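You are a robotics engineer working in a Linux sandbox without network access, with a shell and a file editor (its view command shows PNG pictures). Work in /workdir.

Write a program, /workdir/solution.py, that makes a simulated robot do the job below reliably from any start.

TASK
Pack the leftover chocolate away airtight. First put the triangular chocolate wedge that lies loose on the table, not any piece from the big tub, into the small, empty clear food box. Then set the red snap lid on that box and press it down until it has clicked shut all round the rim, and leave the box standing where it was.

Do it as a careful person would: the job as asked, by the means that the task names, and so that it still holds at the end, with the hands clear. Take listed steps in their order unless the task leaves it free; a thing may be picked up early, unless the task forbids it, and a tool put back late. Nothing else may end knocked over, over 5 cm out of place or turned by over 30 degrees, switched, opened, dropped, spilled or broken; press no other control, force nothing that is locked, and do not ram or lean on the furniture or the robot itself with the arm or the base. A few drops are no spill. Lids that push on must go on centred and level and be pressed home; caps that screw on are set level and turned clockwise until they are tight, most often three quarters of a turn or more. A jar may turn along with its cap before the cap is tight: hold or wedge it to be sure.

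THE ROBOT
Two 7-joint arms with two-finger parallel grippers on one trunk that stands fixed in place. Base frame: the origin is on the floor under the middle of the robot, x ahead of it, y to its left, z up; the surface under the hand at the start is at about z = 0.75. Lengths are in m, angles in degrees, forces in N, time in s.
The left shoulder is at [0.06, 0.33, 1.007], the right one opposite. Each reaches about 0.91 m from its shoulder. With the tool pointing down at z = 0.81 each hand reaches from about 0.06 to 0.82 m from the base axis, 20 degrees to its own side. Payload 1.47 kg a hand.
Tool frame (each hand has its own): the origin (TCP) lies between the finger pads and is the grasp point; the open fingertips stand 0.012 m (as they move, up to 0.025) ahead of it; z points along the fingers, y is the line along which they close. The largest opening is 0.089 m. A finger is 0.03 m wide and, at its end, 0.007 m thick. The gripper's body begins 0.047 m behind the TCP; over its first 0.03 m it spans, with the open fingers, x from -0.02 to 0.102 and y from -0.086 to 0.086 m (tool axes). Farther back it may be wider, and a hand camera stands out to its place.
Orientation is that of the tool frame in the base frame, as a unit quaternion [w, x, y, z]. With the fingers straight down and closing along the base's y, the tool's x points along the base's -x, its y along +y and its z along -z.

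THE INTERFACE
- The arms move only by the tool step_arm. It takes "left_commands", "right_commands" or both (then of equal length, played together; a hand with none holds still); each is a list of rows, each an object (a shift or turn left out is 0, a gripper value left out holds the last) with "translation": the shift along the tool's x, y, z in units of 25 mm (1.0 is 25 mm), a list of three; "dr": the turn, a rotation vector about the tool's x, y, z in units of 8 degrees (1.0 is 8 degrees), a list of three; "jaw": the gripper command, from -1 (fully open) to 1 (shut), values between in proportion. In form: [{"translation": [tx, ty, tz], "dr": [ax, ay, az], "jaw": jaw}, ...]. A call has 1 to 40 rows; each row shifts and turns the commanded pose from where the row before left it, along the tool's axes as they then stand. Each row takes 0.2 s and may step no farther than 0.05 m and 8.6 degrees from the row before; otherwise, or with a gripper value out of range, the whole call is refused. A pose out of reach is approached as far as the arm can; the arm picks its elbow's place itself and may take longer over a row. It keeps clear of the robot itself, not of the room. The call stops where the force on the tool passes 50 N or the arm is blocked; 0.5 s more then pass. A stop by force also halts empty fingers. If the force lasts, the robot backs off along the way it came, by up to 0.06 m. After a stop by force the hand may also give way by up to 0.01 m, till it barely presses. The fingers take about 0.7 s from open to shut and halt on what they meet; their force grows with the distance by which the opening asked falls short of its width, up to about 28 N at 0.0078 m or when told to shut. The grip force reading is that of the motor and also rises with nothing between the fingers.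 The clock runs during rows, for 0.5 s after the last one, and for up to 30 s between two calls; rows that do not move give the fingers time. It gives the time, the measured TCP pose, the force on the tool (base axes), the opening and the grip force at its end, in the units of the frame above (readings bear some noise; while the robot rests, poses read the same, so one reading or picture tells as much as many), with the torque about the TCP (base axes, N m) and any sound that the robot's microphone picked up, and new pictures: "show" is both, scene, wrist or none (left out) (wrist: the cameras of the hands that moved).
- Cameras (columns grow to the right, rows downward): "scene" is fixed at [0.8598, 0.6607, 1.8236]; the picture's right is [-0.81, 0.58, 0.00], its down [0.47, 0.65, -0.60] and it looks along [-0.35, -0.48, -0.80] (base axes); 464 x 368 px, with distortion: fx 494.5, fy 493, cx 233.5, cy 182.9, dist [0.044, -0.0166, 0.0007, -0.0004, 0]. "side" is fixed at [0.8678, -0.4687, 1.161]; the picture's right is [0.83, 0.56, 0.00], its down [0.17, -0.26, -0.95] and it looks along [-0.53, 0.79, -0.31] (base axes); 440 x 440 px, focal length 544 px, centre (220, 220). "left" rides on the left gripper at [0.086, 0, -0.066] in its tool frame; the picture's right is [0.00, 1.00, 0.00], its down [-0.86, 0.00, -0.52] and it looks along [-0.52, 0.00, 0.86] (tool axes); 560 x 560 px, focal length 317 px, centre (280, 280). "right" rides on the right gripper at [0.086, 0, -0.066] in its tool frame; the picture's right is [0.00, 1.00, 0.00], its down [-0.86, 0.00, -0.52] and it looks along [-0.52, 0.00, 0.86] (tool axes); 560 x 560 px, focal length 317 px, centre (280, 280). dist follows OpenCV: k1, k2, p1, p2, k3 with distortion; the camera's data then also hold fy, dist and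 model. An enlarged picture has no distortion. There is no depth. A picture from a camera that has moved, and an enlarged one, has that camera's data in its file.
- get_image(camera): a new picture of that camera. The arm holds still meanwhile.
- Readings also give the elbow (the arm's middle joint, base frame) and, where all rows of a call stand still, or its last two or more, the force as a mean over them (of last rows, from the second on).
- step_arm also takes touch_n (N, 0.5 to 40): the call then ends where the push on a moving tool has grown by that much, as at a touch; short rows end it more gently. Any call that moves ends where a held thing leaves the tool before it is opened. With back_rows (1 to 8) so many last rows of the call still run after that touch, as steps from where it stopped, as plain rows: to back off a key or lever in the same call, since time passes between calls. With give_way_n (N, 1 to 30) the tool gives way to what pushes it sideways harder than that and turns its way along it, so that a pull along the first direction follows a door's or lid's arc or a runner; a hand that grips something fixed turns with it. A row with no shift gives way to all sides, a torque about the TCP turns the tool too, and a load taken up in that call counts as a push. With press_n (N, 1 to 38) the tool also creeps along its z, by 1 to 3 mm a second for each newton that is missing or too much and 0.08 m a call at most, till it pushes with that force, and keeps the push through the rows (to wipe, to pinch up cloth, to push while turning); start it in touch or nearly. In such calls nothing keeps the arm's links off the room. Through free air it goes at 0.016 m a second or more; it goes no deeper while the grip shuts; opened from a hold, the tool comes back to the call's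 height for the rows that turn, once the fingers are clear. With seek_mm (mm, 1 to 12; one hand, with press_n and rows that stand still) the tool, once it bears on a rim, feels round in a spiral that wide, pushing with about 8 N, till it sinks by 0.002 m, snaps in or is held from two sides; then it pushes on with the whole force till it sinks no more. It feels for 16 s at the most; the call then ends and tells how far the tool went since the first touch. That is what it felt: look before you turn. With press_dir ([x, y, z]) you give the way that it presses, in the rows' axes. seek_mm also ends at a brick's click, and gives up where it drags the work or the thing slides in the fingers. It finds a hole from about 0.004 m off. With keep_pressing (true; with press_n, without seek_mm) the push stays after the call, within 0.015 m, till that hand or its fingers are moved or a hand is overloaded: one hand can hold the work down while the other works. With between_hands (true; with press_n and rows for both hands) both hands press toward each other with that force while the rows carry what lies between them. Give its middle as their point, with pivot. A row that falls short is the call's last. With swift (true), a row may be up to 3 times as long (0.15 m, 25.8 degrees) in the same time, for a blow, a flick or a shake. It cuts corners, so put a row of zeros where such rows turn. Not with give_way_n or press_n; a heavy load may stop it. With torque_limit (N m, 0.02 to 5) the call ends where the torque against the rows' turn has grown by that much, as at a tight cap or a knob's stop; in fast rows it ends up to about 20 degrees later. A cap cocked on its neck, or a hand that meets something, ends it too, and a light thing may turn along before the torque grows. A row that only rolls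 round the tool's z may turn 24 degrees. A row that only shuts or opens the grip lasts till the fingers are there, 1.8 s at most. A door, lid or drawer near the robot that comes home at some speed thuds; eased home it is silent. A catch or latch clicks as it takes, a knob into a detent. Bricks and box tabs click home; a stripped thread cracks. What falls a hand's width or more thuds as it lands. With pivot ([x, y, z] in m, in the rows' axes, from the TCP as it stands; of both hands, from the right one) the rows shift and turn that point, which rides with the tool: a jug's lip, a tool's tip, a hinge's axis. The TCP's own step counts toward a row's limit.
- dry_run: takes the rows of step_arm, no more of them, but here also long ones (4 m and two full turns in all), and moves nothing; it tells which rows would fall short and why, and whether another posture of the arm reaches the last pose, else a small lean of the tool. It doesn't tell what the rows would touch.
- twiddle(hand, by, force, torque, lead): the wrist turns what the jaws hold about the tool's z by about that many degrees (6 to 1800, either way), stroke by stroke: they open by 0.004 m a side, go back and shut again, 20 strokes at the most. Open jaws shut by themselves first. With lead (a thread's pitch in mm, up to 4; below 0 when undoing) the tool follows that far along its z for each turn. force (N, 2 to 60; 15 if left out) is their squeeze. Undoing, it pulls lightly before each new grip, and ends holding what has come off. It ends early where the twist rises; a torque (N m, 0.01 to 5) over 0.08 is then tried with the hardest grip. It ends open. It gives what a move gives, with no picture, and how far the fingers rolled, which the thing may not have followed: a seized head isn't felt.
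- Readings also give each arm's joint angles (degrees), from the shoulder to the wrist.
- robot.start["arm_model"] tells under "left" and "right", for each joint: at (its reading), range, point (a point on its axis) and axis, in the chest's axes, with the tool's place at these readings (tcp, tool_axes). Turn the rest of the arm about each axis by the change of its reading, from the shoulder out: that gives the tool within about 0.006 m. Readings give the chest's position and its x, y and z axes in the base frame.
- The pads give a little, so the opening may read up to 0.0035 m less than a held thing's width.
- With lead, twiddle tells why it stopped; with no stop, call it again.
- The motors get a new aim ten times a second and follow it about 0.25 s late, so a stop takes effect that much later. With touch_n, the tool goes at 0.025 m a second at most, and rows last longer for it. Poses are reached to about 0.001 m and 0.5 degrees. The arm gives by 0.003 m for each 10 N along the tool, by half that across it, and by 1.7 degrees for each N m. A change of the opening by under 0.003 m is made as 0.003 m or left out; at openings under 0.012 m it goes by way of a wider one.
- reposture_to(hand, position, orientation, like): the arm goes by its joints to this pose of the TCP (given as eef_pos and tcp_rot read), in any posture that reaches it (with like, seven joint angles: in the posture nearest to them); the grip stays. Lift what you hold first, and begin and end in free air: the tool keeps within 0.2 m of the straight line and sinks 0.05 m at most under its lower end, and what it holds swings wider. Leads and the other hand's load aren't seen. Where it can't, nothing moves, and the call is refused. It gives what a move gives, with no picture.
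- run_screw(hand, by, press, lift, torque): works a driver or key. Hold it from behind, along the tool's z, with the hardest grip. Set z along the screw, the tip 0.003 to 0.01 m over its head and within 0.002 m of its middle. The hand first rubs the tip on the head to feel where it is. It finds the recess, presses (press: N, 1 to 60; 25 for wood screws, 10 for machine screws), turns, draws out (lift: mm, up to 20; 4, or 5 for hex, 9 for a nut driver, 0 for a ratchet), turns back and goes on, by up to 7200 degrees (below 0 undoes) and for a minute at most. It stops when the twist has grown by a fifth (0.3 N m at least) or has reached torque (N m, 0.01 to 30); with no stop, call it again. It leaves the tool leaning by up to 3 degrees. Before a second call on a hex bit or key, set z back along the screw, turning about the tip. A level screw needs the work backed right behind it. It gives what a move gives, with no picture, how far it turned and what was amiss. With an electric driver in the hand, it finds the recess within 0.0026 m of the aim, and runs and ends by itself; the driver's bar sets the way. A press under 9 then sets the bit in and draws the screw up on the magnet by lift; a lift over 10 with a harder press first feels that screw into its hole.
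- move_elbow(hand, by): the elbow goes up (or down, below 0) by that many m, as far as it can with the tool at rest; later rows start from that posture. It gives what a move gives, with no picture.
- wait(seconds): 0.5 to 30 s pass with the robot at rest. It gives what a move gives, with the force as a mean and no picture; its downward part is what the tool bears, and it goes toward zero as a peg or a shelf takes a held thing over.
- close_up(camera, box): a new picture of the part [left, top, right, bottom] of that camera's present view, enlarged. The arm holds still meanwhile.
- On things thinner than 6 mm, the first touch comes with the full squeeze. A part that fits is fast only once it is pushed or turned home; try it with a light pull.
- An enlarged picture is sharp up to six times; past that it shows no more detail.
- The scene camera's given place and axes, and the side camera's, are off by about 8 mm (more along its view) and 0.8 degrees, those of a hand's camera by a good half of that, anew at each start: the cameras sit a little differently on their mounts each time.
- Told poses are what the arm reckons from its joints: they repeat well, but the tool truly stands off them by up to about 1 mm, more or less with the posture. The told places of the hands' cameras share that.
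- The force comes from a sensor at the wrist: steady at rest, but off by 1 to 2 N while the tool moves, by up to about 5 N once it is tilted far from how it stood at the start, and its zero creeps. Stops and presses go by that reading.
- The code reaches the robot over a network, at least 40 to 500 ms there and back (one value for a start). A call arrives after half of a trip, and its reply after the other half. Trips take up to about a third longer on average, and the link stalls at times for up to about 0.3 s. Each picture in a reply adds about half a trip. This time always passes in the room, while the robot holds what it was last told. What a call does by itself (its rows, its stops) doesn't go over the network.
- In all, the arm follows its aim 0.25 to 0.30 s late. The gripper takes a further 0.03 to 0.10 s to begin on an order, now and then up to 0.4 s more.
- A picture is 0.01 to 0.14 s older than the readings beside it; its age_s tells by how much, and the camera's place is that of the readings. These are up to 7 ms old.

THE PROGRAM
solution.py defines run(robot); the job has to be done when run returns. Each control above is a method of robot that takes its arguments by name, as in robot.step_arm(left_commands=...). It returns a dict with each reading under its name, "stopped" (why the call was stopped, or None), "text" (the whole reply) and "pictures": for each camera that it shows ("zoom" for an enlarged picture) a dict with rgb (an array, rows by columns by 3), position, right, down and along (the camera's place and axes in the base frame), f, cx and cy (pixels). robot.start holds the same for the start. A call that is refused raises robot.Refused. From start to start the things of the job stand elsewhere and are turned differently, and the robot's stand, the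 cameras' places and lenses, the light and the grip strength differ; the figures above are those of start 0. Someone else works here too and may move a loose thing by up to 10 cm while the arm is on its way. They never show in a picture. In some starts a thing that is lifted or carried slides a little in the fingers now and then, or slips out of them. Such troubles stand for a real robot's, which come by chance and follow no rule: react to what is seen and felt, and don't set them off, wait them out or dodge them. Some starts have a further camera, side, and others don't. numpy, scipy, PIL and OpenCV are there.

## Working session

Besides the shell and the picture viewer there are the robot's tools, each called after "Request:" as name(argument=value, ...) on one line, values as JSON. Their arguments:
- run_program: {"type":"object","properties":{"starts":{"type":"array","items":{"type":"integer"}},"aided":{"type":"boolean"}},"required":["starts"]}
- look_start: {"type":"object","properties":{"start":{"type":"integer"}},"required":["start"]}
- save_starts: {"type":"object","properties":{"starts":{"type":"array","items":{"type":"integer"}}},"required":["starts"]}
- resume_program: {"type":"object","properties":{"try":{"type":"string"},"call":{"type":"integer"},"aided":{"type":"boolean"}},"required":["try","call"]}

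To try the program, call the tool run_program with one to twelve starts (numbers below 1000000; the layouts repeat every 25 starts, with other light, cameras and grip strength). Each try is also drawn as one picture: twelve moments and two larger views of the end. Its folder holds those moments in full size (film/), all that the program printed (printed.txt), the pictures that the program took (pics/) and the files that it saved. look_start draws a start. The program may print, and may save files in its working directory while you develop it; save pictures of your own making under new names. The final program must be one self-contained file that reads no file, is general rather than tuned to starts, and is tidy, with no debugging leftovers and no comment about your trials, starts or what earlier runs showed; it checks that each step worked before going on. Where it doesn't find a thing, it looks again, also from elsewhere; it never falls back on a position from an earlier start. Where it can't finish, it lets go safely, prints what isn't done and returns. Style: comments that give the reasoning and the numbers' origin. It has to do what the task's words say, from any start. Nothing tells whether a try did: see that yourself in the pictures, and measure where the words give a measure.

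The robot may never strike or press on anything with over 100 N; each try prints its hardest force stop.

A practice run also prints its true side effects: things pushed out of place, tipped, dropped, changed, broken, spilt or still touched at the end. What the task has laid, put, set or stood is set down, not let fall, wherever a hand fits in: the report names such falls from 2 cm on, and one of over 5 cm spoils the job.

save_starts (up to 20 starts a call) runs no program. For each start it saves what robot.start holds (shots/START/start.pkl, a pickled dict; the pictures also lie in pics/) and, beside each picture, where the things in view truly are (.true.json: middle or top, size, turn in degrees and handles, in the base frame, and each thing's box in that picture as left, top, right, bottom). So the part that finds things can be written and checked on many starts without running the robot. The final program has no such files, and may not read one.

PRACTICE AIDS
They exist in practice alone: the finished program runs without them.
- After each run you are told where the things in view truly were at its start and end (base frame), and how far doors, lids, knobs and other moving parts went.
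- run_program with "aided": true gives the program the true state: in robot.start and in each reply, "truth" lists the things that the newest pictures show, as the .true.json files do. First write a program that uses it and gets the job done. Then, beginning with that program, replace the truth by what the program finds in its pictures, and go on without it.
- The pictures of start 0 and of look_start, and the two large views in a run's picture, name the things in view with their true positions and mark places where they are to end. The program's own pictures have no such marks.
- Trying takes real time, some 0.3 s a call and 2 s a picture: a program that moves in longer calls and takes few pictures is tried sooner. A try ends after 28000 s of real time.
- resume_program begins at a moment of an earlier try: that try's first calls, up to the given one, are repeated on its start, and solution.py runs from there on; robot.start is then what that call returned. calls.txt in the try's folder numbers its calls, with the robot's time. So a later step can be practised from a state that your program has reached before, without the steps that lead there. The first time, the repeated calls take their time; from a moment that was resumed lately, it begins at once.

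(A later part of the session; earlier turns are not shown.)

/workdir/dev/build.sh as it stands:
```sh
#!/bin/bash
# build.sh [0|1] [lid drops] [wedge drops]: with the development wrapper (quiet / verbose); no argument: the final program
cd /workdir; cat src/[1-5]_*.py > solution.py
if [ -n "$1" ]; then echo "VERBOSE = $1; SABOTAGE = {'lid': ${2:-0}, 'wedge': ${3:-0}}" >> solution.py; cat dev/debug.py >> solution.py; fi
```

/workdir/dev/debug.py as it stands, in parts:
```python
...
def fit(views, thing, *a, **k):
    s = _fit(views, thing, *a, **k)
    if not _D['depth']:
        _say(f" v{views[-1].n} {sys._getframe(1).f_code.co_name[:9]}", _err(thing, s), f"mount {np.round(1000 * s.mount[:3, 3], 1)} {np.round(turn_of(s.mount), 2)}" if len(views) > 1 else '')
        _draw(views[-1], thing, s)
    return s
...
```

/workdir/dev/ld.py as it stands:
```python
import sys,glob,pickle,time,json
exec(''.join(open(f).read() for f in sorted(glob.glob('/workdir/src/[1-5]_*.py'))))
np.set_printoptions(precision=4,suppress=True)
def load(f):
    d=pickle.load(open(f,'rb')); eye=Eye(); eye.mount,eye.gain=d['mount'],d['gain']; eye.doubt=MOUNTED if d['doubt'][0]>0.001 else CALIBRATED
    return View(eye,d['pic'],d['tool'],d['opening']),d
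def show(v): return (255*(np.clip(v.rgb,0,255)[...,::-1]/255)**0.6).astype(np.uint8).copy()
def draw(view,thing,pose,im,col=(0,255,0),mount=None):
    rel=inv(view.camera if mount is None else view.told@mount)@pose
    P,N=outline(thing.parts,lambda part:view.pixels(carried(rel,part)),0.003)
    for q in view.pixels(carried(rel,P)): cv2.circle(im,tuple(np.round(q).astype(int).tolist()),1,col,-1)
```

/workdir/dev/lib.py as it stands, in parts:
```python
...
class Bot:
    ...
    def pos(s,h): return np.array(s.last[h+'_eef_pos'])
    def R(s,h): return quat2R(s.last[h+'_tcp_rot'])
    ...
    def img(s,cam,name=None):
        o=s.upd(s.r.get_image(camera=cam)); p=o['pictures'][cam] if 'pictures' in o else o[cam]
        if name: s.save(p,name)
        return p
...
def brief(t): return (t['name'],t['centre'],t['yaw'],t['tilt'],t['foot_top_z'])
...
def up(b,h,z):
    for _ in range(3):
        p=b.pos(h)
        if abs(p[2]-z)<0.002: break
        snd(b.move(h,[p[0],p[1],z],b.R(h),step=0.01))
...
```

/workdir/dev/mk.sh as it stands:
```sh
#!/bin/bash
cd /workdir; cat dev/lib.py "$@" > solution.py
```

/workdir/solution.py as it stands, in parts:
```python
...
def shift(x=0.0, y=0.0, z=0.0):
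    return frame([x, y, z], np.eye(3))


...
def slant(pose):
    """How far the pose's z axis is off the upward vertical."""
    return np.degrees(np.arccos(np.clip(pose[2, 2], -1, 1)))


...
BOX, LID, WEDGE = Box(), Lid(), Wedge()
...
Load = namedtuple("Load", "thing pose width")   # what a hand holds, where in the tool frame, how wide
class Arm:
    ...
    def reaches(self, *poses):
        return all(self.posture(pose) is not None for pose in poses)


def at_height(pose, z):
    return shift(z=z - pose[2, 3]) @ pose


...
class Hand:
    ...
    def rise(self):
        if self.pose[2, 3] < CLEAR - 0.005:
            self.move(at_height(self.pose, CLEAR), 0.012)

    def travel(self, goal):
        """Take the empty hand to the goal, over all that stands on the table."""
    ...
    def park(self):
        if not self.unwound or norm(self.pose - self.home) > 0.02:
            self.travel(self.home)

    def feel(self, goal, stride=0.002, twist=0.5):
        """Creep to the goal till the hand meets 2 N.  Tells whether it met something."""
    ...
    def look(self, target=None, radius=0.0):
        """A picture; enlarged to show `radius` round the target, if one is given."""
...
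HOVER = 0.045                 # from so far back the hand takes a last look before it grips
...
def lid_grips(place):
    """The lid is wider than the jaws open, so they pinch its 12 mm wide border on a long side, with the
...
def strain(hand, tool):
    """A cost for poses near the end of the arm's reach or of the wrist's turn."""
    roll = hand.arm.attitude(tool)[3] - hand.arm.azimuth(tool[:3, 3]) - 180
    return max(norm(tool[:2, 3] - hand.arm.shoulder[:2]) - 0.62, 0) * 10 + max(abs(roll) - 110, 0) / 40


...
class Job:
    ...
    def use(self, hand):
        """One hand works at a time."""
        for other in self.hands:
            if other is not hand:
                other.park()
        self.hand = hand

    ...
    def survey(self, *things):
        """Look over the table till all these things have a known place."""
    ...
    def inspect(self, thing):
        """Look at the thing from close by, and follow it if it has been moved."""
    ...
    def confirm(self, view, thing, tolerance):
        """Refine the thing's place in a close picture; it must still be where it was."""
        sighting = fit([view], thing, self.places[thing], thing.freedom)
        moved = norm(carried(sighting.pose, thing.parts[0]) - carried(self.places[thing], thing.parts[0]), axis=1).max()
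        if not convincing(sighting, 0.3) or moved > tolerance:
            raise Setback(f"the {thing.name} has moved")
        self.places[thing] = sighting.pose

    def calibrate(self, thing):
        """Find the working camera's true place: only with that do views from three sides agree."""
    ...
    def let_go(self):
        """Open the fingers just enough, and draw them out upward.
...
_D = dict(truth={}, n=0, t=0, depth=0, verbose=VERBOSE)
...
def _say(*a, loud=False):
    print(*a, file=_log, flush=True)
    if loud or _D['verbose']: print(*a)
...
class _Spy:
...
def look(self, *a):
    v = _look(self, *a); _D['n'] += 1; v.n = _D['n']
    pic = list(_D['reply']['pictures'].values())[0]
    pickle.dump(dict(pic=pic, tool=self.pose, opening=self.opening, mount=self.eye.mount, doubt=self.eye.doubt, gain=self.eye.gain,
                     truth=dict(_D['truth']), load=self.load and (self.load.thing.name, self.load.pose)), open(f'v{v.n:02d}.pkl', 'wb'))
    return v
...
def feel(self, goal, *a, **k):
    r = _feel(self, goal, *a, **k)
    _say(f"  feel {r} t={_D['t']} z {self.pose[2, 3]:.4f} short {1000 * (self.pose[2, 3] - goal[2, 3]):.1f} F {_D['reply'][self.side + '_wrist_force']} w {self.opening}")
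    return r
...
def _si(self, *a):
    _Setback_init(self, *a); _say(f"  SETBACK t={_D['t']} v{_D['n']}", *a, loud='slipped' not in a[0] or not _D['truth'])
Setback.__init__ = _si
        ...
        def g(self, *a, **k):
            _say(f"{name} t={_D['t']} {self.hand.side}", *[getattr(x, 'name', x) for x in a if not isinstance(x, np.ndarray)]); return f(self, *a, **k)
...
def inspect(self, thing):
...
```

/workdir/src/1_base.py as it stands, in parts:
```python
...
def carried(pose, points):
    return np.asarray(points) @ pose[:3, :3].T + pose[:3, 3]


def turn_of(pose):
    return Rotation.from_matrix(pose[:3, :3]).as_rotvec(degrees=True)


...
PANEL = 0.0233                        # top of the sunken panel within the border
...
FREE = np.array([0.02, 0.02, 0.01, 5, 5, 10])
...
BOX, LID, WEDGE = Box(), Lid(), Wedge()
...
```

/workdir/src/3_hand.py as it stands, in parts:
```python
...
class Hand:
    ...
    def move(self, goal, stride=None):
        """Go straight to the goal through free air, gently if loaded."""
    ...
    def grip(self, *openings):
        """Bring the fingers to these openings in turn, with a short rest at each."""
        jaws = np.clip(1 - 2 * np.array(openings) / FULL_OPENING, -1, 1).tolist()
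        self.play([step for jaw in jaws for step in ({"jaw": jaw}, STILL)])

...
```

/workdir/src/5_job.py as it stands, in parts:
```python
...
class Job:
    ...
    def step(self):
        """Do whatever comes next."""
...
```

Request:
run_program(starts=[2,3,4,6,9,7], aided=true)

```text
start 2: the program ran to its end; ended at 274 s after 131 calls; force stops 0; side effects: none; picture: runs/034_start2/film.png
truly, at the start (base frame, m): chocolate wedge middle [0.568, 0.103, 0.761], turned 140.0 degrees; food box middle [0.699, 0.049, 0.78], turned 118.0 degrees; lid middle [0.687, -0.2, 0.768], turned -90.0 degrees
truly, at the end (base frame, m): chocolate wedge middle [0.694, 0.054, 0.765], turned -168.0 degrees; food box middle [0.702, 0.049, 0.78], turned 118.0 degrees
truly, parts that move: cartridge lever slides from 0 (shut) to 34 (open) mm: 34 at the start, 34 to 34 on the way, 34 at the end; gas knob turns from 0 (shut) to 170 (open) degrees: 0 at the start, 0 to 0 on the way, 0 at the end; cartridge cover turns from 0 (shut) to 100 (open) degrees: -0 at the start, -0 to -0 on the way, -0 at the end
  SETBACK t=125.3 v16 the grip on the lid is wrong
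  SETBACK t=152.9 v20 the grip on the lid is wrong
Done: the wedge is in the box and the lid has clicked shut.
end t=273.4 pictures 31 lid [0.702, 0.049, 0.809] -62.0

start 3: the program ran to its end; ended at 361 s after 167 calls; force stops 0; side effects: food box/cap on the floor; picture: runs/034_start3/film.png
truly, at the start (base frame, m): chocolate wedge middle [0.715, 0.282, 0.761], turned 116.0 degrees; food box middle [0.707, -0.056, 0.78], turned -82.0 degrees; lid middle [0.544, -0.2, 0.768], turned -90.0 degrees
truly, at the end (base frame, m): chocolate wedge middle [0.696, -0.047, 0.765], turned 163.0 degrees; food box middle [0.707, -0.056, 0.78], turned -82.0 degrees
truly, parts that move: cartridge lever slides from 0 (shut) to 34 (open) mm: 34 at the start, 34 to 34 on the way, 34 at the end; gas knob turns from 0 (shut) to 170 (open) degrees: 0 at the start, 0 to 0 on the way, 0 at the end; cartridge cover turns from 0 (shut) to 100 (open) degrees: -0 at the start, -0 to -0 on the way, -0 at the end
   FELL rel [ 0.12  -0.191] z 0.768 yaw -8 tilt 0 box [0.707, -0.056] -82.0
   heard t=153.8 thud
  SETBACK t=164.2 v23 the lid is not where it was seen
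   FELL rel [ 0.096 -0.338] z 0.438 yaw -8 tilt 149 box [0.707, -0.056] -82.0
  SETBACK t=210.9 v31 the lid is nowhere to be seen
  SETBACK t=259.3 v39 the lid is nowhere to be seen
  SETBACK t=307.7 v47 the lid is nowhere to be seen
  SETBACK t=356.2 v55 the lid is nowhere to be seen
Not done: the wedge is in the box, but the lid is not snapped shut on it.
end t=360.9 pictures 55 lid [0.386, -0.198, 0.438] -90.0

start 4: the program ran to its end; ended at 228 s after 116 calls; force stops 0; side effects: none; picture: runs/034_start4/film.png
truly, at the start (base frame, m): chocolate wedge middle [0.661, 0.259, 0.761], turned 143.0 degrees; food box middle [0.517, 0.192, 0.78], turned -81.0 degrees; lid middle [0.6, -0.086, 0.768], turned -90.0 degrees
truly, at the end (base frame, m): chocolate wedge middle [0.516, 0.198, 0.765], turned 172.0 degrees; food box middle [0.521, 0.191, 0.78], turned -82.0 degrees; lid middle [0.521, 0.191, 0.809], turned -82.0 degrees
  SETBACK t=98.6 v13 the grip on the lid is wrong
Done: the wedge is in the box and the lid has clicked shut.
end t=228.3 pictures 27 lid [0.521, 0.191, 0.809] -82.0

start 6: the program ran to its end; ended at 239 s after 116 calls; force stops 0; side effects: none; picture: runs/034_start6/film.png
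truly, at the start (base frame, m): chocolate wedge middle [0.665, 0.241, 0.761], turned 172.0 degrees; food box middle [0.553, 0.087, 0.78], turned 171.0 degrees; lid middle [0.55, -0.174, 0.768], turned -90.0 degrees
truly, at the end (base frame, m): chocolate wedge middle [0.544, 0.084, 0.765], turned -126.0 degrees; food box middle [0.555, 0.091, 0.78], turned 170.0 degrees
truly, parts that move: kitchen scale tare button slides from 0 (shut) to 2 (open) mm: -0 at the start, -0 to -0 on the way, -0 at the end
   TRUTH t=126.3 lid [0.55, -0.173, 0.768] -90.0 -> [0.583, -0.171, 0.769] -86.0 tilt 0
   FELL rel [-0.07  0.25] z 0.768 yaw -77 tilt 0 box [0.553, 0.087] 171.0
Done: the wedge is in the box and the lid has clicked shut.
end t=239.2 pictures 27 lid [0.555, 0.091, 0.809] -10.0

start 9: the program ran to its end; ended at 218 s after 103 calls; force stops 0; side effects: none; picture: runs/034_start9/film.png
truly, at the start (base frame, m): chocolate wedge middle [0.541, 0.339, 0.761], turned -146.0 degrees; food box middle [0.609, 0.161, 0.78], turned -89.0 degrees; lid middle [0.65, -0.159, 0.768], turned -90.0 degrees
truly, at the end (base frame, m): chocolate wedge middle [0.608, 0.168, 0.765], turned 166.0 degrees; food box middle [0.613, 0.16, 0.78], turned -89.0 degrees
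Done: the wedge is in the box and the lid has clicked shut.
end t=217.5 pictures 23 lid [0.613, 0.16, 0.809] -88.0

start 7: the program ran to its end; ended at 192 s after 101 calls; force stops 0; side effects: none; picture: runs/034_start7/film.png
truly, at the start (base frame, m): chocolate wedge middle [0.677, 0.218, 0.761], turned -1.0 degrees; food box middle [0.524, 0.045, 0.78], turned 93.0 degrees; lid middle [0.495, -0.2, 0.768], turned -90.0 degrees
truly, at the end (base frame, m): chocolate wedge middle [0.534, 0.038, 0.765], turned -12.0 degrees; food box middle [0.527, 0.047, 0.78], turned 93.0 degrees
Done: the wedge is in the box and the lid has clicked shut.
end t=192.3 pictures 23 lid [0.527, 0.047, 0.809] -87.0
```

```bash
cd /workdir && grep -n "" runs/034_start3/log.txt | sed -n 56,110p | cut -c1-200; echo; grep -B12 -A2 "SETBACK" runs/034_start2/log.txt | cut -c1-200 | head -40
```

```text
56:     mv 2 d [0.3 0.2 0.2] off [-0.6 -0.   0.8] [ 0.13 -0.34  0.06]  at [ 0.4873 -0.2134  0.9629] w 0.0275 t 107.3
57:     mv 15 d [ 12.3  13.8 -83.1] off [-0.7  0.2  0.7] [-0.12 -0.25  0.29]  at [ 0.4996 -0.1996  0.8798] w 0.0275 t 111.0
58:     mv 9 d [ -0.1  -0.1 -35.2] off [-1.3  0.   0.9] [ 0.04  0.08 -0.12]  at [ 0.4995 -0.1997  0.8446] w 0.0275 t 113.5
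59:  feel False t=113.5 z 0.8446 short 0.2 F [0.2, -0.2, 0.1] w 0.0275
60: v15 confirm lid seen 0.89 sup 0.99 col 1.00 at [ 0.5424 -0.199   0.75  ] yaw 90.2 tilt 0.4 err [-1.5  0.9  0.3] 0.2 truetilt 0 
61:     mv 10 d [  0.8   0.5 -39.2] off [-1.8  0.2  0.6] [ 0.36 -0.29  0.04]  at [ 0.5003 -0.1992  0.8054] w 0.0275 t 116.3
62:  feel False t=116.3 z 0.8054 short -0.3 F [-0.2, 0.0, 0.1] w 0.0275
63:     mv 9 d [ 0.8  0.  -7.1] off [-1.3  0.5  2.2] [ 0.35 -0.17  0.21] STOP at [ 0.5011 -0.1992  0.7983] w 0.0275 t 118.9
64:     mv 2 d [-0.9 -0.3 -0.2] off [-0.5 -0.1  1.4] [-0.01  0.11  0.16] STOP at [ 0.5002 -0.1995  0.7981] w 0.0281 t 120.4
65:  feel True t=120.4 z 0.7981 short 1.4 F [0.2, -0.2, 0.8] w 0.0281
66: v16 confirm lid seen 0.76 sup 0.98 col 1.00 at [ 0.5421 -0.1995  0.7491] yaw 90.1 tilt 0.1 err [-0.9  0.5 -0.6] 0.1 truetilt 0 
67:     mv 10 d [0.  0.1 0.2] off [0.  0.1 0.2] [-0.08 -0.08  0.  ]  at [ 0.5002 -0.1994  0.7983] w 0.0119 t 123.5
68:  SETBACK t=125.0 v16 the lid slipped out of the fingers
69:     mv 4 d [-0.1 -0.1 34. ] off [-0.1 -0.1 -0. ] [-0.   -0.   -0.08]  at [ 0.5003 -0.1994  0.88  ] w 0.0 t 126.5
70:     mv 15 d [-10.3 -14.   82.8] off [-0.9 -0.2  0.2] [ 0.17 -0.14  0.17]  at [ 0.49   -0.2134  0.9628] w 0.0 t 130.1
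71: v17 locate lid seen 1.00 sup 1.00 col 1.00 at [ 0.5334 -0.1997  0.7509] yaw 90.3 tilt 0.4 err [-1.5  1.2  1.2] 0.3 truetilt 0
72:   FELL rel [ 0.12  -0.191] z 0.768 yaw -8 tilt 0 box [0.707, -0.056] -82.0
73:take t=130.1 right lid
74:     mv 2 d [-7.7 -0.7  0.7] off [-0.7 -0.3  0.1] [ 0.33 -0.17  0.22]  at [ 0.4823 -0.2141  0.9635] w 0.0 t 131.8
75: v18 locate lid seen 1.00 sup 1.00 col 1.00 at [ 0.5334 -0.1995  0.7508] yaw 90.3 tilt 0.4 err [-1.6  1.4  1.1] 0.3 truetilt 0
76:     mv 2 d [ 0.  -0.1  0. ] off [-0.7 -0.4  0.1] [ 0.11 -0.09  0.06]  at [ 0.4823 -0.2142  0.9635] w 0.0281 t 133.8
77:     mv 19 d [  9.7  13.9 -83.7] off [-0.1 -0.2 -0.1] [-0.02 -0.04  0.13]  at [ 0.492  -0.2003  0.8798] w 0.0281 t 138.2
78:     mv 9 d [ -0.4  -0.2 -35.3] off [ 0.  -0.4  0.1] [-0.14 -0.    0.28]  at [ 0.4916 -0.2005  0.8445] w 0.0281 t 140.7
79:  feel False t=140.7 z 0.8445 short 0.2 F [0.2, -0.3, -0.2] w 0.0281
80: v19 confirm lid seen 0.89 sup 0.92 col 0.99 at [ 0.5334 -0.1992  0.7494] yaw 90.3 tilt 0.6 err [-1.7  2.  -0.3] 0.3 truetilt 0 
81:     mv 10 d [  0.1   2.2 -40. ] off [ 0.4  0.1 -0.2] [ 0.35  0.11 -0.21]  at [ 0.4917 -0.1983  0.8045] w 0.0281 t 143.6
82:  feel False t=143.6 z 0.8045 short -0.3 F [0.2, 0.1, -0.2] w 0.0281
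83:     mv 9 d [ 0.6 -0.7 -6.5] off [1.4 0.1 2. ] [ 0.35 -0.11 -0.04] STOP at [ 0.4923 -0.199   0.798 ] w 0.0281 t 146.0
84:     mv 3 d [-0.4 -0.2  0. ] off [ 0.6 -0.3  2.2] [ 0.01 -0.21  0.  ] STOP at [ 0.4919 -0.1992  0.798 ] w 0.0281 t 147.4
85:  feel True t=147.4 z 0.7980 short 2.2 F [0.4, -0.1, 0.7] w 0.0281
86: v20 confirm lid seen 0.76 sup 0.92 col 0.99 at [ 0.5333 -0.1987  0.7489] yaw 90.4 tilt 0.4 err [-1.8  2.4 -0.8] 0.4 truetilt 0 
87:     mv 10 d [-0.1  0.1  0.4] off [-0.1  0.1  0.4] [-0.16  0.32  0.08]  at [ 0.4918 -0.1991  0.7984] w 0.0119 t 150.6
88:   TRUTH t=150.6 lid [0.535, -0.2, 0.768] -90.0 -> [0.386, -0.198, 0.438] -90.0 tilt 149
89:  SETBACK t=152.6 v20 the lid slipped out of the fingers
90:   heard t=153.8 thud
91:     mv 3 d [-0.2  0.1 14.6] off [-0.2  0.1  0.3] [ 0.16  0.16 -0.08]  at [ 0.4915 -0.1985  0.8803] w 0.0 t 153.8
92:     mv 19 d [ -9.4 -13.8  82.1] off [ 0.4 -0.1  0. ] [-0.13  0.05  0.25]  at [ 0.4821 -0.2123  0.9624] w 0.0 t 158.3
93: v21 locate lid NONE
94:     mv 7 d [-0.5 27.8 50. ] off [ 0.4  0.3 -0.3] [-0.12 -0.09  0.15]  at [ 0.4816 -0.1845  1.0124] w 0.0 t 160.7
95: v22 locate lid NONE
96:     mv 13 d [ 14.3 -52.2  -0.1] off [ 0.6 -0.2 -0.5] [0.22 0.28 0.07]  at [ 0.4959 -0.2367  1.0123] w 0.0 t 164.2
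97: v23 locate lid NONE
98:  SETBACK t=164.2 v23 the lid is not where it was seen
99:   FELL rel [ 0.096 -0.338] z 0.438 yaw -8 tilt 149 box [0.707, -0.056] -82.0
100:     mv 11 d [-146.6 -263.1   38.1] off [ 0.4 -0.3 -0.4] [ 0.11 -0.17  0.07]  at [ 0.3493 -0.4998  1.0504] w 0.0 t 167.4
101:     mv 9 d [ 177.3 -171.7   57.5] off [-0.7  0.3  0.4] [-0.24  0.2   0.19]  at [0.5269 0.3294 1.1059] w 0.0687 t 169.9
102: v24 locate lid NONE
103:     mv 9 d [-177.5  170.9  -56.2] off [-2.1 -0.3  0. ] [-0.24 -0.03  0.3 ]  at [0.3494 0.5003 1.0497] w 0.0687 t 172.9
104:     mv 13 d [181.7 360.3  54.5] off [0.3 0.2 0.1] [0.29 0.06 0.15]  at [ 0.531  -0.1395  1.1049] w 0.0 t 176.1
105: v25 locate lid NONE
106:     mv 8 d [ 36.1 214.   -0.3] off [-0.1  0.6  0.1] [-0.03  0.17  0.09]  at [0.5671 0.0745 1.1046] w 0.0 t 178.8
107: v26 locate lid NONE
108:     mv 19 d [-216.6 -576.   -56.7] off [ 1.1 -1.3 -1. ] [ 0.31 -0.06  0.2 ]  at [ 0.3505 -0.5015  1.0479] w 0.0 t 183.7
109:     mv 14 d [ 217.8 -389.6   55.3] off [-0.2  0.6  1.1] [-0.36 -0.07  0.09]  at [0.5672 0.1107 1.105 ] w 0.0687 t 187.2
110: v27 locate lid NONE

     mv 2 d [0.1 0.4 0.3] off [-0.   0.9  0.2] [-0.12  0.13  0.09]  at [ 0.6336 -0.2113  0.9647] w 0.0276 t 108.3
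     mv 15 d [ 10.8  11.  -84.6] off [-0.2  1.9  0.2] [-0.06  0.03  0.17]  at [ 0.6444 -0.2003  0.8801] w 0.0276 t 112.1
     mv 10 d [  0.2  -1.4 -35.8] off [-0.1  1.5  0.6] [ 0.01 -0.07  0.25]  at [ 0.6446 -0.2017  0.8443] w 0.0276 t 114.8
  feel False t=114.8 z 0.8443 short 0.4 F [-0.2, 0.4, 0.2] w 0.0276
 v15 confirm lid seen 0.89 sup 0.96 col 1.00 at [ 0.6874 -0.2002  0.75  ] yaw 90.2 tilt 0.5 err [ 0.5 -0.3  0.3] 0.2 truetilt 0 
     mv 10 d [  1.3   0.9 -39.4] off [-0.   1.3 -0.3] [ 0.15 -0.21  0.23]  at [ 0.6459 -0.2008  0.8049] w 0.0276 t 117.8
  feel False t=117.8 z 0.8049 short -0.9 F [-0.3, 0.5, 0.3] w 0.0276
     mv 9 d [-0.4  0.2 -6.9] off [-0.3  1.2  1. ] [-0.04  0.12  0.2 ]  at [ 0.6455 -0.2006  0.798 ] w 0.0276 t 120.3
  feel False t=120.3 z 0.7980 short 1.2 F [-0.5, 0.4, 1.0] w 0.0276
 v16 confirm lid seen 0.71 sup 0.99 col 1.00 at [ 0.6874 -0.2001  0.7495] yaw 90.2 tilt 0.4 err [ 0.4 -0.2 -0.2] 0.2 truetilt 0 
     mv 10 d [-0.5  0.4 -0.1] off [-0.8  1.6  0.9] [-0.28  0.04  0.2 ]  at [ 0.645  -0.2002  0.7979] w 0.0 t 123.8
     mv 2 d [0.  0.  0.1] off [-0.8  1.6  1. ] [-0.28  0.04  0.2 ]  at [ 0.645  -0.2002  0.798 ] w 0.0279 t 125.3
  SETBACK t=125.3 v16 the grip on the lid is wrong
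     mv 8 d [ 0.8 -0.5 81.3] off [0.1 1.5 0.3] [-0.12  0.04  0.2 ]  at [ 0.6458 -0.2007  0.8793] w 0.0279 t 127.7
     mv 15 d [-10.9 -10.4  83.3] off [-0.2  1.6  0.7] [0.07 0.22 0.15]  at [ 0.6349 -0.2111  0.9626] w 0.0279 t 131.4
--
     mv 2 d [-0.1  0.  -0.1] off [0.6 1.9 0.3] [-0.15  0.01  0.03]  at [ 0.6365 -0.211   0.9626] w 0.0279 t 135.0
     mv 18 d [  8.5   9.7 -83.1] off [-0.1  1.3 -0.2] [-0.23 -0.16  0.12]  at [ 0.645  -0.2013  0.8795] w 0.0279 t 139.4
     mv 9 d [  1.    0.4 -35.4] off [ 0.2  1.2 -0. ] [ 0.17 -0.01  0.21]  at [ 0.646  -0.2009  0.8441] w 0.0279 t 142.0
  feel False t=142.0 z 0.8441 short 0.2 F [-0.4, 0.0, 0.2] w 0.0279
 v19 confirm lid seen 0.89 sup 0.98 col 1.00 at [ 0.6883 -0.1998  0.7502] yaw 90.2 tilt 0.7 err [0.4 0.3 0.5] 0.2 truetilt 0 
     mv 10 d [  0.7   1.7 -38. ] off [0.2 1.6 0.1] [-0.2   0.14  0.34]  at [ 0.6467 -0.1992  0.8061] w 0.0279 t 145.0
  feel False t=145.0 z 0.8061 short 0.1 F [-0.1, 0.0, 0.4] w 0.0279
     mv 10 d [ 0.3 -0.4 -8.4] off [0.4 1.6 0.8] [0.17 0.05 0.46]  at [ 0.647  -0.1996  0.7977] w 0.0279 t 147.8
  feel False t=147.8 z 0.7977 short 0.7 F [0.0, 1.0, 1.1] w 0.0279
 v20 confirm lid seen 0.72 sup 0.96 col 0.98 at [ 0.6885 -0.2001  0.7498] yaw 90.3 tilt 0.5 err [ 0.6 -0.   0.1] 0.3 truetilt 0 
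     mv 10 d [-0.2 -0.1 -0.4] off [0.2 1.5 0.4] [-0.08  0.13 -0.03]  at [ 0.6468 -0.1997  0.7973] w 0.0 t 151.4
     mv 2 d [0.1 0.  0.5] off [0.3 1.5 0.9] [ 0.    0.05 -0.03]  at [ 0.6469 -0.1997  0.7978] w 0.0279 t 152.9
  SETBACK t=152.9 v20 the grip on the lid is wrong
     mv 8 d [-0.7  0.4 81.5] off [-0.3  1.9  0.2] [-0.08  0.13 -0.03]  at [ 0.6462 -0.1993  0.8793] w 0.0279 t 155.2
     mv 18 d [ -9.9 -11.6  82.9] off [-0.2  1.9 -0. ] [-0.25  0.16  0.08]  at [ 0.6363 -0.2109  0.9622] w 0.0279 t 159.6
```

```bash
cd /workdir && cat > dev/eng.py <<'EOF'
exec(open('/workdir/dev/ld.py').read())
for r in sys.argv[1:]:
    o=r[5:]
    for f in sorted(glob.glob(r+'/v*.pkl')):
        d=pickle.load(open(f,'rb'))
        if d['load'] and d['load'][0]=='lid':
            v,d=load(f); held=d['load'][1]
            s=fit([v],LID,d['tool']@held,FREE); new=inv(d['tool'])@s.pose
            side=np.sign(inv(held)[1,3]); p=[inv(held)[0,3],side*0.04,PANEL]
            o+=f" | {f[-7:-4]} tip-panel {1000*(carried(held,p)[2]-0.0253):.1f}->{1000*(carried(new,p)[2]-0.0253):.1f} rot {np.round(turn_of(new@inv(held)),1)} w {d['opening']}"
    print(o)
EOF
export OMP_NUM_THREADS=1 OPENBLAS_NUM_THREADS=1; python dev/eng.py runs/030_start* runs/034_start*; grep -n "grip" runs/034_start3/calls.txt | head -3; ls runs/034_start3/pics | head; cat runs/034_start3/pics/$(ls runs/034_start3/pics | grep json | head -1) | head -c 600
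```

```text
030_start0 | v14 tip-panel 0.2->-0.3 rot [-0.5 -0.   0.1] w 0.012 | v15 tip-panel -0.3->-0.6 rot [-0.1  0.1  0.1] w 0.012
030_start1 | v14 tip-panel 0.7->0.1 rot [-0.7 -0.   0.1] w 0.012 | v15 tip-panel 0.1->-0.2 rot [ 0.  -0.2 -0.1] w 0.012
030_start3
030_start4 | v17 tip-panel 0.4->1.0 rot [ 0.4 -0.2 -0. ] w 0.012 | v18 tip-panel 1.0->0.7 rot [0.3 0.2 0.1] w 0.012
030_start5 | v14 tip-panel 1.0->0.4 rot [-0.4 -0.3 -0.1] w 0.012 | v15 tip-panel 0.4->0.4 rot [-0. -0. -0.] w 0.012
030_start6 | v20 tip-panel 0.3->0.6 rot [ 0.1 -0.1  0.2] w 0.0121
030_start8 | v14 tip-panel 0.0->0.3 rot [ 0.3 -0.3  0.3] w 0.012 | v15 tip-panel 0.3->0.7 rot [0.4 0.3 0.1] w 0.012
030_start9 | v17 tip-panel 0.7->0.8 rot [-0.1 -0.1  0.4] w 0.0122 | v18 tip-panel 0.8->0.5 rot [-0.1  0.1 -0. ] w 0.0122
034_start2 | v25 tip-panel -0.5->0.2 rot [-2.1 -0.3 -0.4] w 0.012 | v26 tip-panel 0.2->-0.0 rot [ 0.  -0.   0.1] w 0.012
034_start3
034_start4 | v21 tip-panel 0.3->-0.0 rot [ 0.4 -0.1  0.1] w 0.012 | v22 tip-panel -0.0->0.1 rot [-0.3 -0.  -0.1] w 0.012
034_start6 | v21 tip-panel 0.0->0.2 rot [ 0.5  0.  -0.4] w 0.0121 | v22 tip-panel 0.2->0.0 rot [ 0.1 -0.   0.2] w 0.0121
034_start7 | v17 tip-panel 0.7->0.4 rot [ 0.2 -0.3  0. ] w 0.0122 | v18 tip-panel 0.4->0.4 rot [-0.1  0.3 -0.1] w 0.0122
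034_start9 | v17 tip-panel 0.4->0.3 rot [-0.1 -0.2  0.5] w 0.0122 | v18 tip-panel 0.3->0.5 rot [-0.   0.1 -0.2] w 0.0122
000_left.json
000_left.png
000_right.json
000_right.png
000_scene.json
000_scene.png
000_side.json
000_side.png
006_left.json
006_left.png
{"position": [0.3609, 0.6719, 1.0679], "right": [0.0004, 1.0, -0.0014], "down": [0.8545, 0.0003, 0.5195], "along": [0.5195, -0.0014, -0.8545], "f": 317.4, "cx": 280.0, "cy": 280.0, "age_s": 0.086}
```

```bash
cd /workdir && grep -E " (119|12[0-5])\.[0-9] s" runs/034_start2/calls.txt; grep -E " (14[6-9]|15[0-4])\.[0-9] s" runs/034_start3/calls.txt; cat > dev/e20.py <<'EOF'
def run(robot):
    b=Bot(robot); h='right'
    def st(tag,o):
        b.img(h); print(tag,o.get('heard'),o['t'],b.pos(h),o[h+'_wrist_force'],b.w(h),o[h+'_gripper_force'],brief(b.truth['lid'])[1:])
    for w in (0.024,0.0205,0.017,0.013,0):
        st(w,b.step(h,[{'jaw':1-2*w/0.089},{'translation':[0,0,0]}]))
    b.grip(h,0.028); up(b,h,0.86); b.move(h,[0.35,-0.4,1.0],b.R(h)); b.img(h)
EOF
dev/mk.sh dev/e20.py
```

```text
51 120.3 s step_arm
52 120.5 s get_image
53 123.8 s step_arm
54 125.3 s step_arm
67 146.0 s step_arm
68 147.4 s step_arm
69 147.5 s get_image
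70 150.6 s step_arm
71 152.6 s step_arm
72 153.8 s step_arm
```

Request:
resume_program(try="034_start2", call=52, aided=true)

```text
start 2: the program ran to its end; ended at 135 s after 14 calls; force stops 0; side effects: none; picture: runs/035_start2/film.png
truly, at the start (base frame, m): chocolate wedge middle [0.568, 0.103, 0.761], turned 140.0 degrees; food box middle [0.699, 0.049, 0.78], turned 118.0 degrees; lid middle [0.687, -0.2, 0.768], turned -90.0 degrees
truly, at the end (base frame, m): chocolate wedge middle [0.691, 0.055, 0.765], turned -168.0 degrees; food box middle [0.699, 0.049, 0.78], turned 118.0 degrees
truly, parts that move: cartridge lever slides from 0 (shut) to 34 (open) mm: 34 at the start, 34 to 34 on the way, 34 at the end; gas knob turns from 0 (shut) to 170 (open) degrees: 0 at the start, 0 to 0 on the way, 0 at the end; cartridge cover turns from 0 (shut) to 100 (open) degrees: -0 at the start, -0 to -0 on the way, -0 at the end
0.024 None 121.8 [ 0.6457 -0.2006  0.7977] [-0.2, 0.6, 2.3] 0.0239 0.1 ([0.685, -0.2, 0.77], -90.0, 4, [0.758, 0.782])
0.0205 None 123.8 [ 0.6456 -0.2006  0.7977] [-0.1, 0.6, 2.3] 0.0207 0.3 ([0.684, -0.2, 0.772], -90.0, 8, [0.757, 0.787])
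0.017 None 125.3 [ 0.6456 -0.2006  0.7975] [-0.4, 0.6, 2.4] 0.0167 0.0 ([0.682, -0.2, 0.774], -90.0, 13, [0.754, 0.793])
0.013 None 126.7 [ 0.6452 -0.2004  0.7973] [-0.4, 0.5, 1.0] 0.0127 0.0 ([0.68, -0.2, 0.776], -90.0, 19, [0.752, 0.799])
0 None 128.4 [ 0.6453 -0.2004  0.7975] [-0.3, 0.6, 0.8] 0.0 22.7 ([0.685, -0.2, 0.773], -90.0, 12, [0.755, 0.792])
```

```bash
cd /workdir && cat > dev/e21.py <<'EOF'
def run(robot):
    job = Job(_Spy(robot)); hand = job.hands[1]; job.use(hand)
    job.survey(LID); job.use(hand); job.calibrate(LID); y0 = job.places[LID][1, 3]
    def eng():
        v = hand.look(); held = hand.load.pose
        s = fit([v], LID, hand.pose @ held, FREE); new = inv(hand.pose) @ s.pose
        side = np.sign(inv(held)[1, 3]); p = [inv(held)[0, 3], side * 0.04, PANEL]
        return f"[{1000 * (carried(new, p)[2] - 0.0253):.1f} {slant(s.pose):.0f}]"
    for method in METHODS:
        o = str(method)
        try:
            job.inspect(LID); place = job.places[LID]
            grip = min((g for g in lid_grips(place) if hand.arm.reaches(place @ g.pose)), key=lambda g: g.cost + abs((place @ g.pose)[0, 3] - 0.6) + strain(hand, place @ g.pose))
            hand.grip(0.028); hand.travel(place @ grip.pose @ shift(z=-HOVER)); job.confirm(hand.look(), LID, 0.008)
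            tool = job.places[LID] @ grip.pose
            hand.feel(tool @ shift(z=-0.007), 0.004); touched = hand.feel(tool @ shift(z=0.004), 0.001); z0 = hand.pose[2, 3]
            if method[0] == 'back':
                hand.move(hand.pose @ shift(z=-method[1] / 1000)); o += f" {1000 * (hand.pose[2, 3] - z0):.1f}"
                hand.grip(*np.linspace(0.028, 0.013, 5)[1:], 0)
            else:
                hand.move(hand.pose @ shift(z=-0.0015)); hand.grip(0.02, 0.014)
                hand.move(at_height(hand.pose, z0 - method[1] / 1000)); o += f" {1000 * (hand.pose[2, 3] - z0):.1f}"
                hand.grip(0)
            o += f" w {hand.opening} F {_D['reply']['right_gripper_force']}"
            if hand.opening < 0.008: hand.grip(0.028); hand.rise(); _say(o, loud=True); continue
            hand.load = Load(LID, inv(hand.pose) @ job.places[LID], hand.opening); t0 = _D['t']
            hand.move(shift(z=0.012) @ hand.pose, 0.01); o += eng()
            for k in range(4):
                dy = (y0 + 0.07 * (1 - k % 2)) - (hand.pose @ hand.load.pose)[1, 3]
                hand.move(shift(y=dy) @ hand.pose, 0.008); o += eng()
            hand.feel(shift(z=-0.016) @ hand.pose); job.let_go()
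        except Setback as e:
            o += f" {str(e)[:15]} after {_D['t'] - t0:.1f}"; hand.load = None; hand.grip(0.028); hand.rise()
        _say(o, loud=True)
    hand.park(); hand.look()
METHODS = [('back', 0.7), ('sink', 0), ('back', 1.2), ('sink', 0.7)]
EOF
dev/build.sh 0; cat dev/e21.py >> solution.py; sed -i "s/loud='slipped' not in a\[0\] or not _D\['truth'\]/loud=False/" solution.py
```

```text
(no output)
```

Request:
run_program(starts=[2,3,6,9], aided=true)

```text
start 2: the program ran to its end; ended at 178 s after 94 calls; force stops 0; side effects: none; picture: runs/036_start2/film.png
truly, at the start (base frame, m): chocolate wedge middle [0.568, 0.103, 0.761], turned 140.0 degrees; food box middle [0.699, 0.049, 0.78], turned 118.0 degrees; lid middle [0.687, -0.2, 0.768], turned -90.0 degrees
truly, at the end (base frame, m): chocolate wedge middle [0.568, 0.103, 0.761], turned 140.0 degrees; food box middle [0.699, 0.049, 0.78], turned 118.0 degrees
   TRUTH t=54.7 lid [0.689, -0.199, 0.768] -90.0 -> [0.688, -0.199, 0.781] -90.0 tilt 0
('back', 0.7) 0.3 w 0.012 F 27.9[1.1 0] the lid slipped after 3.8
   FELL rel [-0.186  0.11 ] z 0.768 yaw -29 tilt 0 box [0.699, 0.049] 118.0
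('sink', 0) 0.0 w 0.012 F 28.2[0.9 0][1.0 0][0.8 0][0.8 0][1.0 0]
('back', 1.2) 0.7 w 0.012 F 28.2[1.8 0] the lid slipped after 3.2
   FELL rel [-0.2    0.122] z 0.768 yaw -29 tilt 0 box [0.699, 0.049] 118.0
('sink', 0.7) 0.4 w 0.012 F 28.1 the lid slipped after 1.6

start 3: the program ran to its end; ended at 198 s after 114 calls; force stops 0; side effects: none; picture: runs/036_start3/film.png
truly, at the start (base frame, m): chocolate wedge middle [0.715, 0.282, 0.761], turned 116.0 degrees; food box middle [0.707, -0.056, 0.78], turned -82.0 degrees; lid middle [0.544, -0.2, 0.768], turned -90.0 degrees
truly, at the end (base frame, m): chocolate wedge middle [0.715, 0.282, 0.761], turned 116.0 degrees; food box middle [0.707, -0.056, 0.78], turned -82.0 degrees
   TRUTH t=54.6 lid [0.542, -0.201, 0.768] -89.0 -> [0.543, -0.201, 0.781] -89.0 tilt 0
('back', 0.7) 0.1 w 0.0119 F 25.5[0.3 0][0.5 0][0.5 0][0.4 0][0.1 0]
   TRUTH t=102.2 lid [0.542, -0.203, 0.768] -89.0 -> [0.542, -0.203, 0.78] -89.0 tilt 0
('sink', 0) 0.7 w 0.0119 F 25.8[1.2 0][0.8 0][1.0 0][0.8 0][1.3 0]
('back', 1.2) 1.1 w 0.0119 F 25.4[1.7 3][1.8 2][1.5 3] the lid slipped after 10.3
   FELL rel [ 0.052 -0.166] z 0.768 yaw -7 tilt 0 box [0.707, -0.056] -82.0
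('sink', 0.7) 0.2 w 0.0119 F 26.3[0.1 0][0.1 0] the lid slipped after 4.5

start 6: the program ran to its end; ended at 220 s after 120 calls; force stops 0; side effects: none; picture: runs/036_start6/film.png
truly, at the start (base frame, m): chocolate wedge middle [0.665, 0.241, 0.761], turned 172.0 degrees; food box middle [0.553, 0.087, 0.78], turned 171.0 degrees; lid middle [0.55, -0.174, 0.768], turned -90.0 degrees
truly, at the end (base frame, m): chocolate wedge middle [0.665, 0.241, 0.761], turned 172.0 degrees; food box middle [0.553, 0.087, 0.78], turned 171.0 degrees
truly, parts that move: kitchen scale tare button slides from 0 (shut) to 2 (open) mm: -0 at the start, -0 to -0 on the way, -0 at the end
   TRUTH t=56.9 lid [0.55, -0.174, 0.768] -90.0 -> [0.55, -0.174, 0.78] -90.0 tilt 0
('back', 0.7) 0.0 w 0.0121 F 27.9[0.6 0][0.4 0][0.3 0][0.5 0][0.4 0]
   TRUTH t=107.4 lid [0.551, -0.174, 0.768] -90.0 -> [0.552, -0.173, 0.781] -90.0 tilt 0
('sink', 0) 0.3 w 0.0121 F 28.1[0.5 0][0.7 1][0.6 0][0.1 0][0.4 0]
   TRUTH t=156.2 lid [0.551, -0.174, 0.768] -91.0 -> [0.551, -0.174, 0.781] -91.0 tilt 0
('back', 1.2) 0.9 w 0.0121 F 27.6[0.9 0][1.1 0][0.8 0][1.2 0] the lid slipped after 13.5
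   FELL rel [-0.037  0.243] z 0.768 yaw -81 tilt 0 box [0.553, 0.087] 171.0
('sink', 0.7) 0.6 w 0.0121 F 28.1[0.3 0][0.2 0][0.4 0][0.2 0] the lid slipped after 12.6

start 9: the program ran to its end; ended at 236 s after 129 calls; force stops 0; side effects: none; picture: runs/036_start9/film.png
truly, at the start (base frame, m): chocolate wedge middle [0.541, 0.339, 0.761], turned -146.0 degrees; food box middle [0.609, 0.161, 0.78], turned -89.0 degrees; lid middle [0.65, -0.159, 0.768], turned -90.0 degrees
truly, at the end (base frame, m): chocolate wedge middle [0.541, 0.339, 0.761], turned -146.0 degrees; food box middle [0.609, 0.161, 0.78], turned -89.0 degrees
   TRUTH t=55.5 lid [0.652, -0.159, 0.768] -90.0 -> [0.651, -0.159, 0.781] -90.0 tilt 0
('back', 0.7) 0.9 w 0.0122 F 23.4[0.2 1][-0.8 1][-0.0 1][-0.0 1][-0.3 1]
   TRUTH t=106.6 lid [0.653, -0.159, 0.768] -90.0 -> [0.653, -0.159, 0.78] -90.0 tilt 0
('sink', 0) 0.1 w 0.0122 F 22.4[0.0 1][-0.4 1][-0.3 1][-0.2 1][-0.3 1]
   TRUTH t=155.8 lid [0.654, -0.159, 0.768] -90.0 -> [0.654, -0.159, 0.781] -90.0 tilt 0
('back', 1.2) 1.1 w 0.0122 F 23.1[0.5 0][0.5 1][0.4 1][0.5 1][0.7 1]
   TRUTH t=207.3 lid [0.655, -0.16, 0.768] -91.0 -> [0.654, -0.16, 0.78] -91.0 tilt 0
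('sink', 0.7) 0.2 w 0.0122 F 22.7[0.1 0][-0.0 0][0.1 0][-0.3 1][0.2 0]
```

```bash
cd /workdir && cat > dev/eng2.py <<'EOF'
exec(open('/workdir/dev/ld.py').read())
for r in sys.argv[1:]:
    o=r[5:]
    for f in sorted(glob.glob(r+'/v*.pkl')):
        d=pickle.load(open(f,'rb'))
        if d['load'] and d['load'][0]=='wedge':
            v,d=load(f); held=d['load'][1]
            s=fit([v],WEDGE,d['tool']@held,FREE,0.008); new=inv(d['tool'])@s.pose
            o+=f" | {f[-7:-4]} d {np.round(1000*(new-held)[:3,3],1)} rot {np.round(turn_of(new@inv(held)),0)} w {d['opening']}"
    print(o)
EOF
export OMP_NUM_THREADS=1 OPENBLAS_NUM_THREADS=1; python dev/eng2.py runs/027_start* runs/030_start* runs/034_start* | sort -t t -k3; sed -i "s/^METHODS.*/METHODS = [('back', 0.7)] * 3/" solution.py
```

```text
027_start0
030_start0 | v09 d [-2.1  0.6  1.9] rot [-1. -1. -1.] w 0.0577
030_start1 | v09 d [-2.7  0.3  6.3] rot [-2. -3. -0.] w 0.056
027_start1 | v09 d [-3.1 -0.8  2.2] rot [-3. -2. -1.] w 0.0573
027_start2 | v09 d [-0.5  0.4  1.5] rot [-1. -1. -1.] w 0.0576
034_start2 | v09 d [-1.1  0.6  0.7] rot [-0. -1. -1.] w 0.0572
027_start3
034_start3 | v09 d [-1.  -0.4  0.9] rot [ 1. -2.  0.] w 0.0571
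030_start3 | v09 d [-1.2 -0.2  0.7] rot [ 0. -2.  0.] w 0.0568
034_start4 | v09 d [-1.3 -0.2  5.2] rot [ 2. -0. -1.] w 0.0564
027_start4 | v09 d [-1.4  0.2  2.9] rot [ 2. -1. -1.] w 0.0572
030_start4 | v09 d [-1.8 -0.2  7.5] rot [ 1. -0. -0.] w 0.0559
030_start5 | v09 d [-1.3 -0.2  1. ] rot [-1. -1. -0.] w 0.0571
027_start5 | v09 d [-1.6  0.7  1.7] rot [-1. -1. -0.] w 0.0576
030_start6 | v09 d [-0.3 -0.3  0.7] rot [-0. -1. -0.] w 0.0573
027_start6 | v09 d [-0.6 -0.3  5.7] rot [ 2. -1. -1.] w 0.0564
034_start6 | v09 d [-0.7 -0.5  6.5] rot [ 2. -1. -0.] w 0.0561
034_start7 | v09 d [-1.4 -0.2  0.9] rot [-0. -1. -0.] w 0.0573
027_start8 | v09 d [-1.2 -0.9  0.8] rot [ 0. -1. -0.] w 0.0576
030_start8 | v09 d [-1.2 -1.4  1. ] rot [ 0. -1. -0.] w 0.0576
034_start9 | v09 d [-0.8  0.2  1.3] rot [-1. -1. -1.] w 0.0573
030_start9 | v09 d [-0.9  0.1  1.1] rot [-1. -1. -0.] w 0.0576
```

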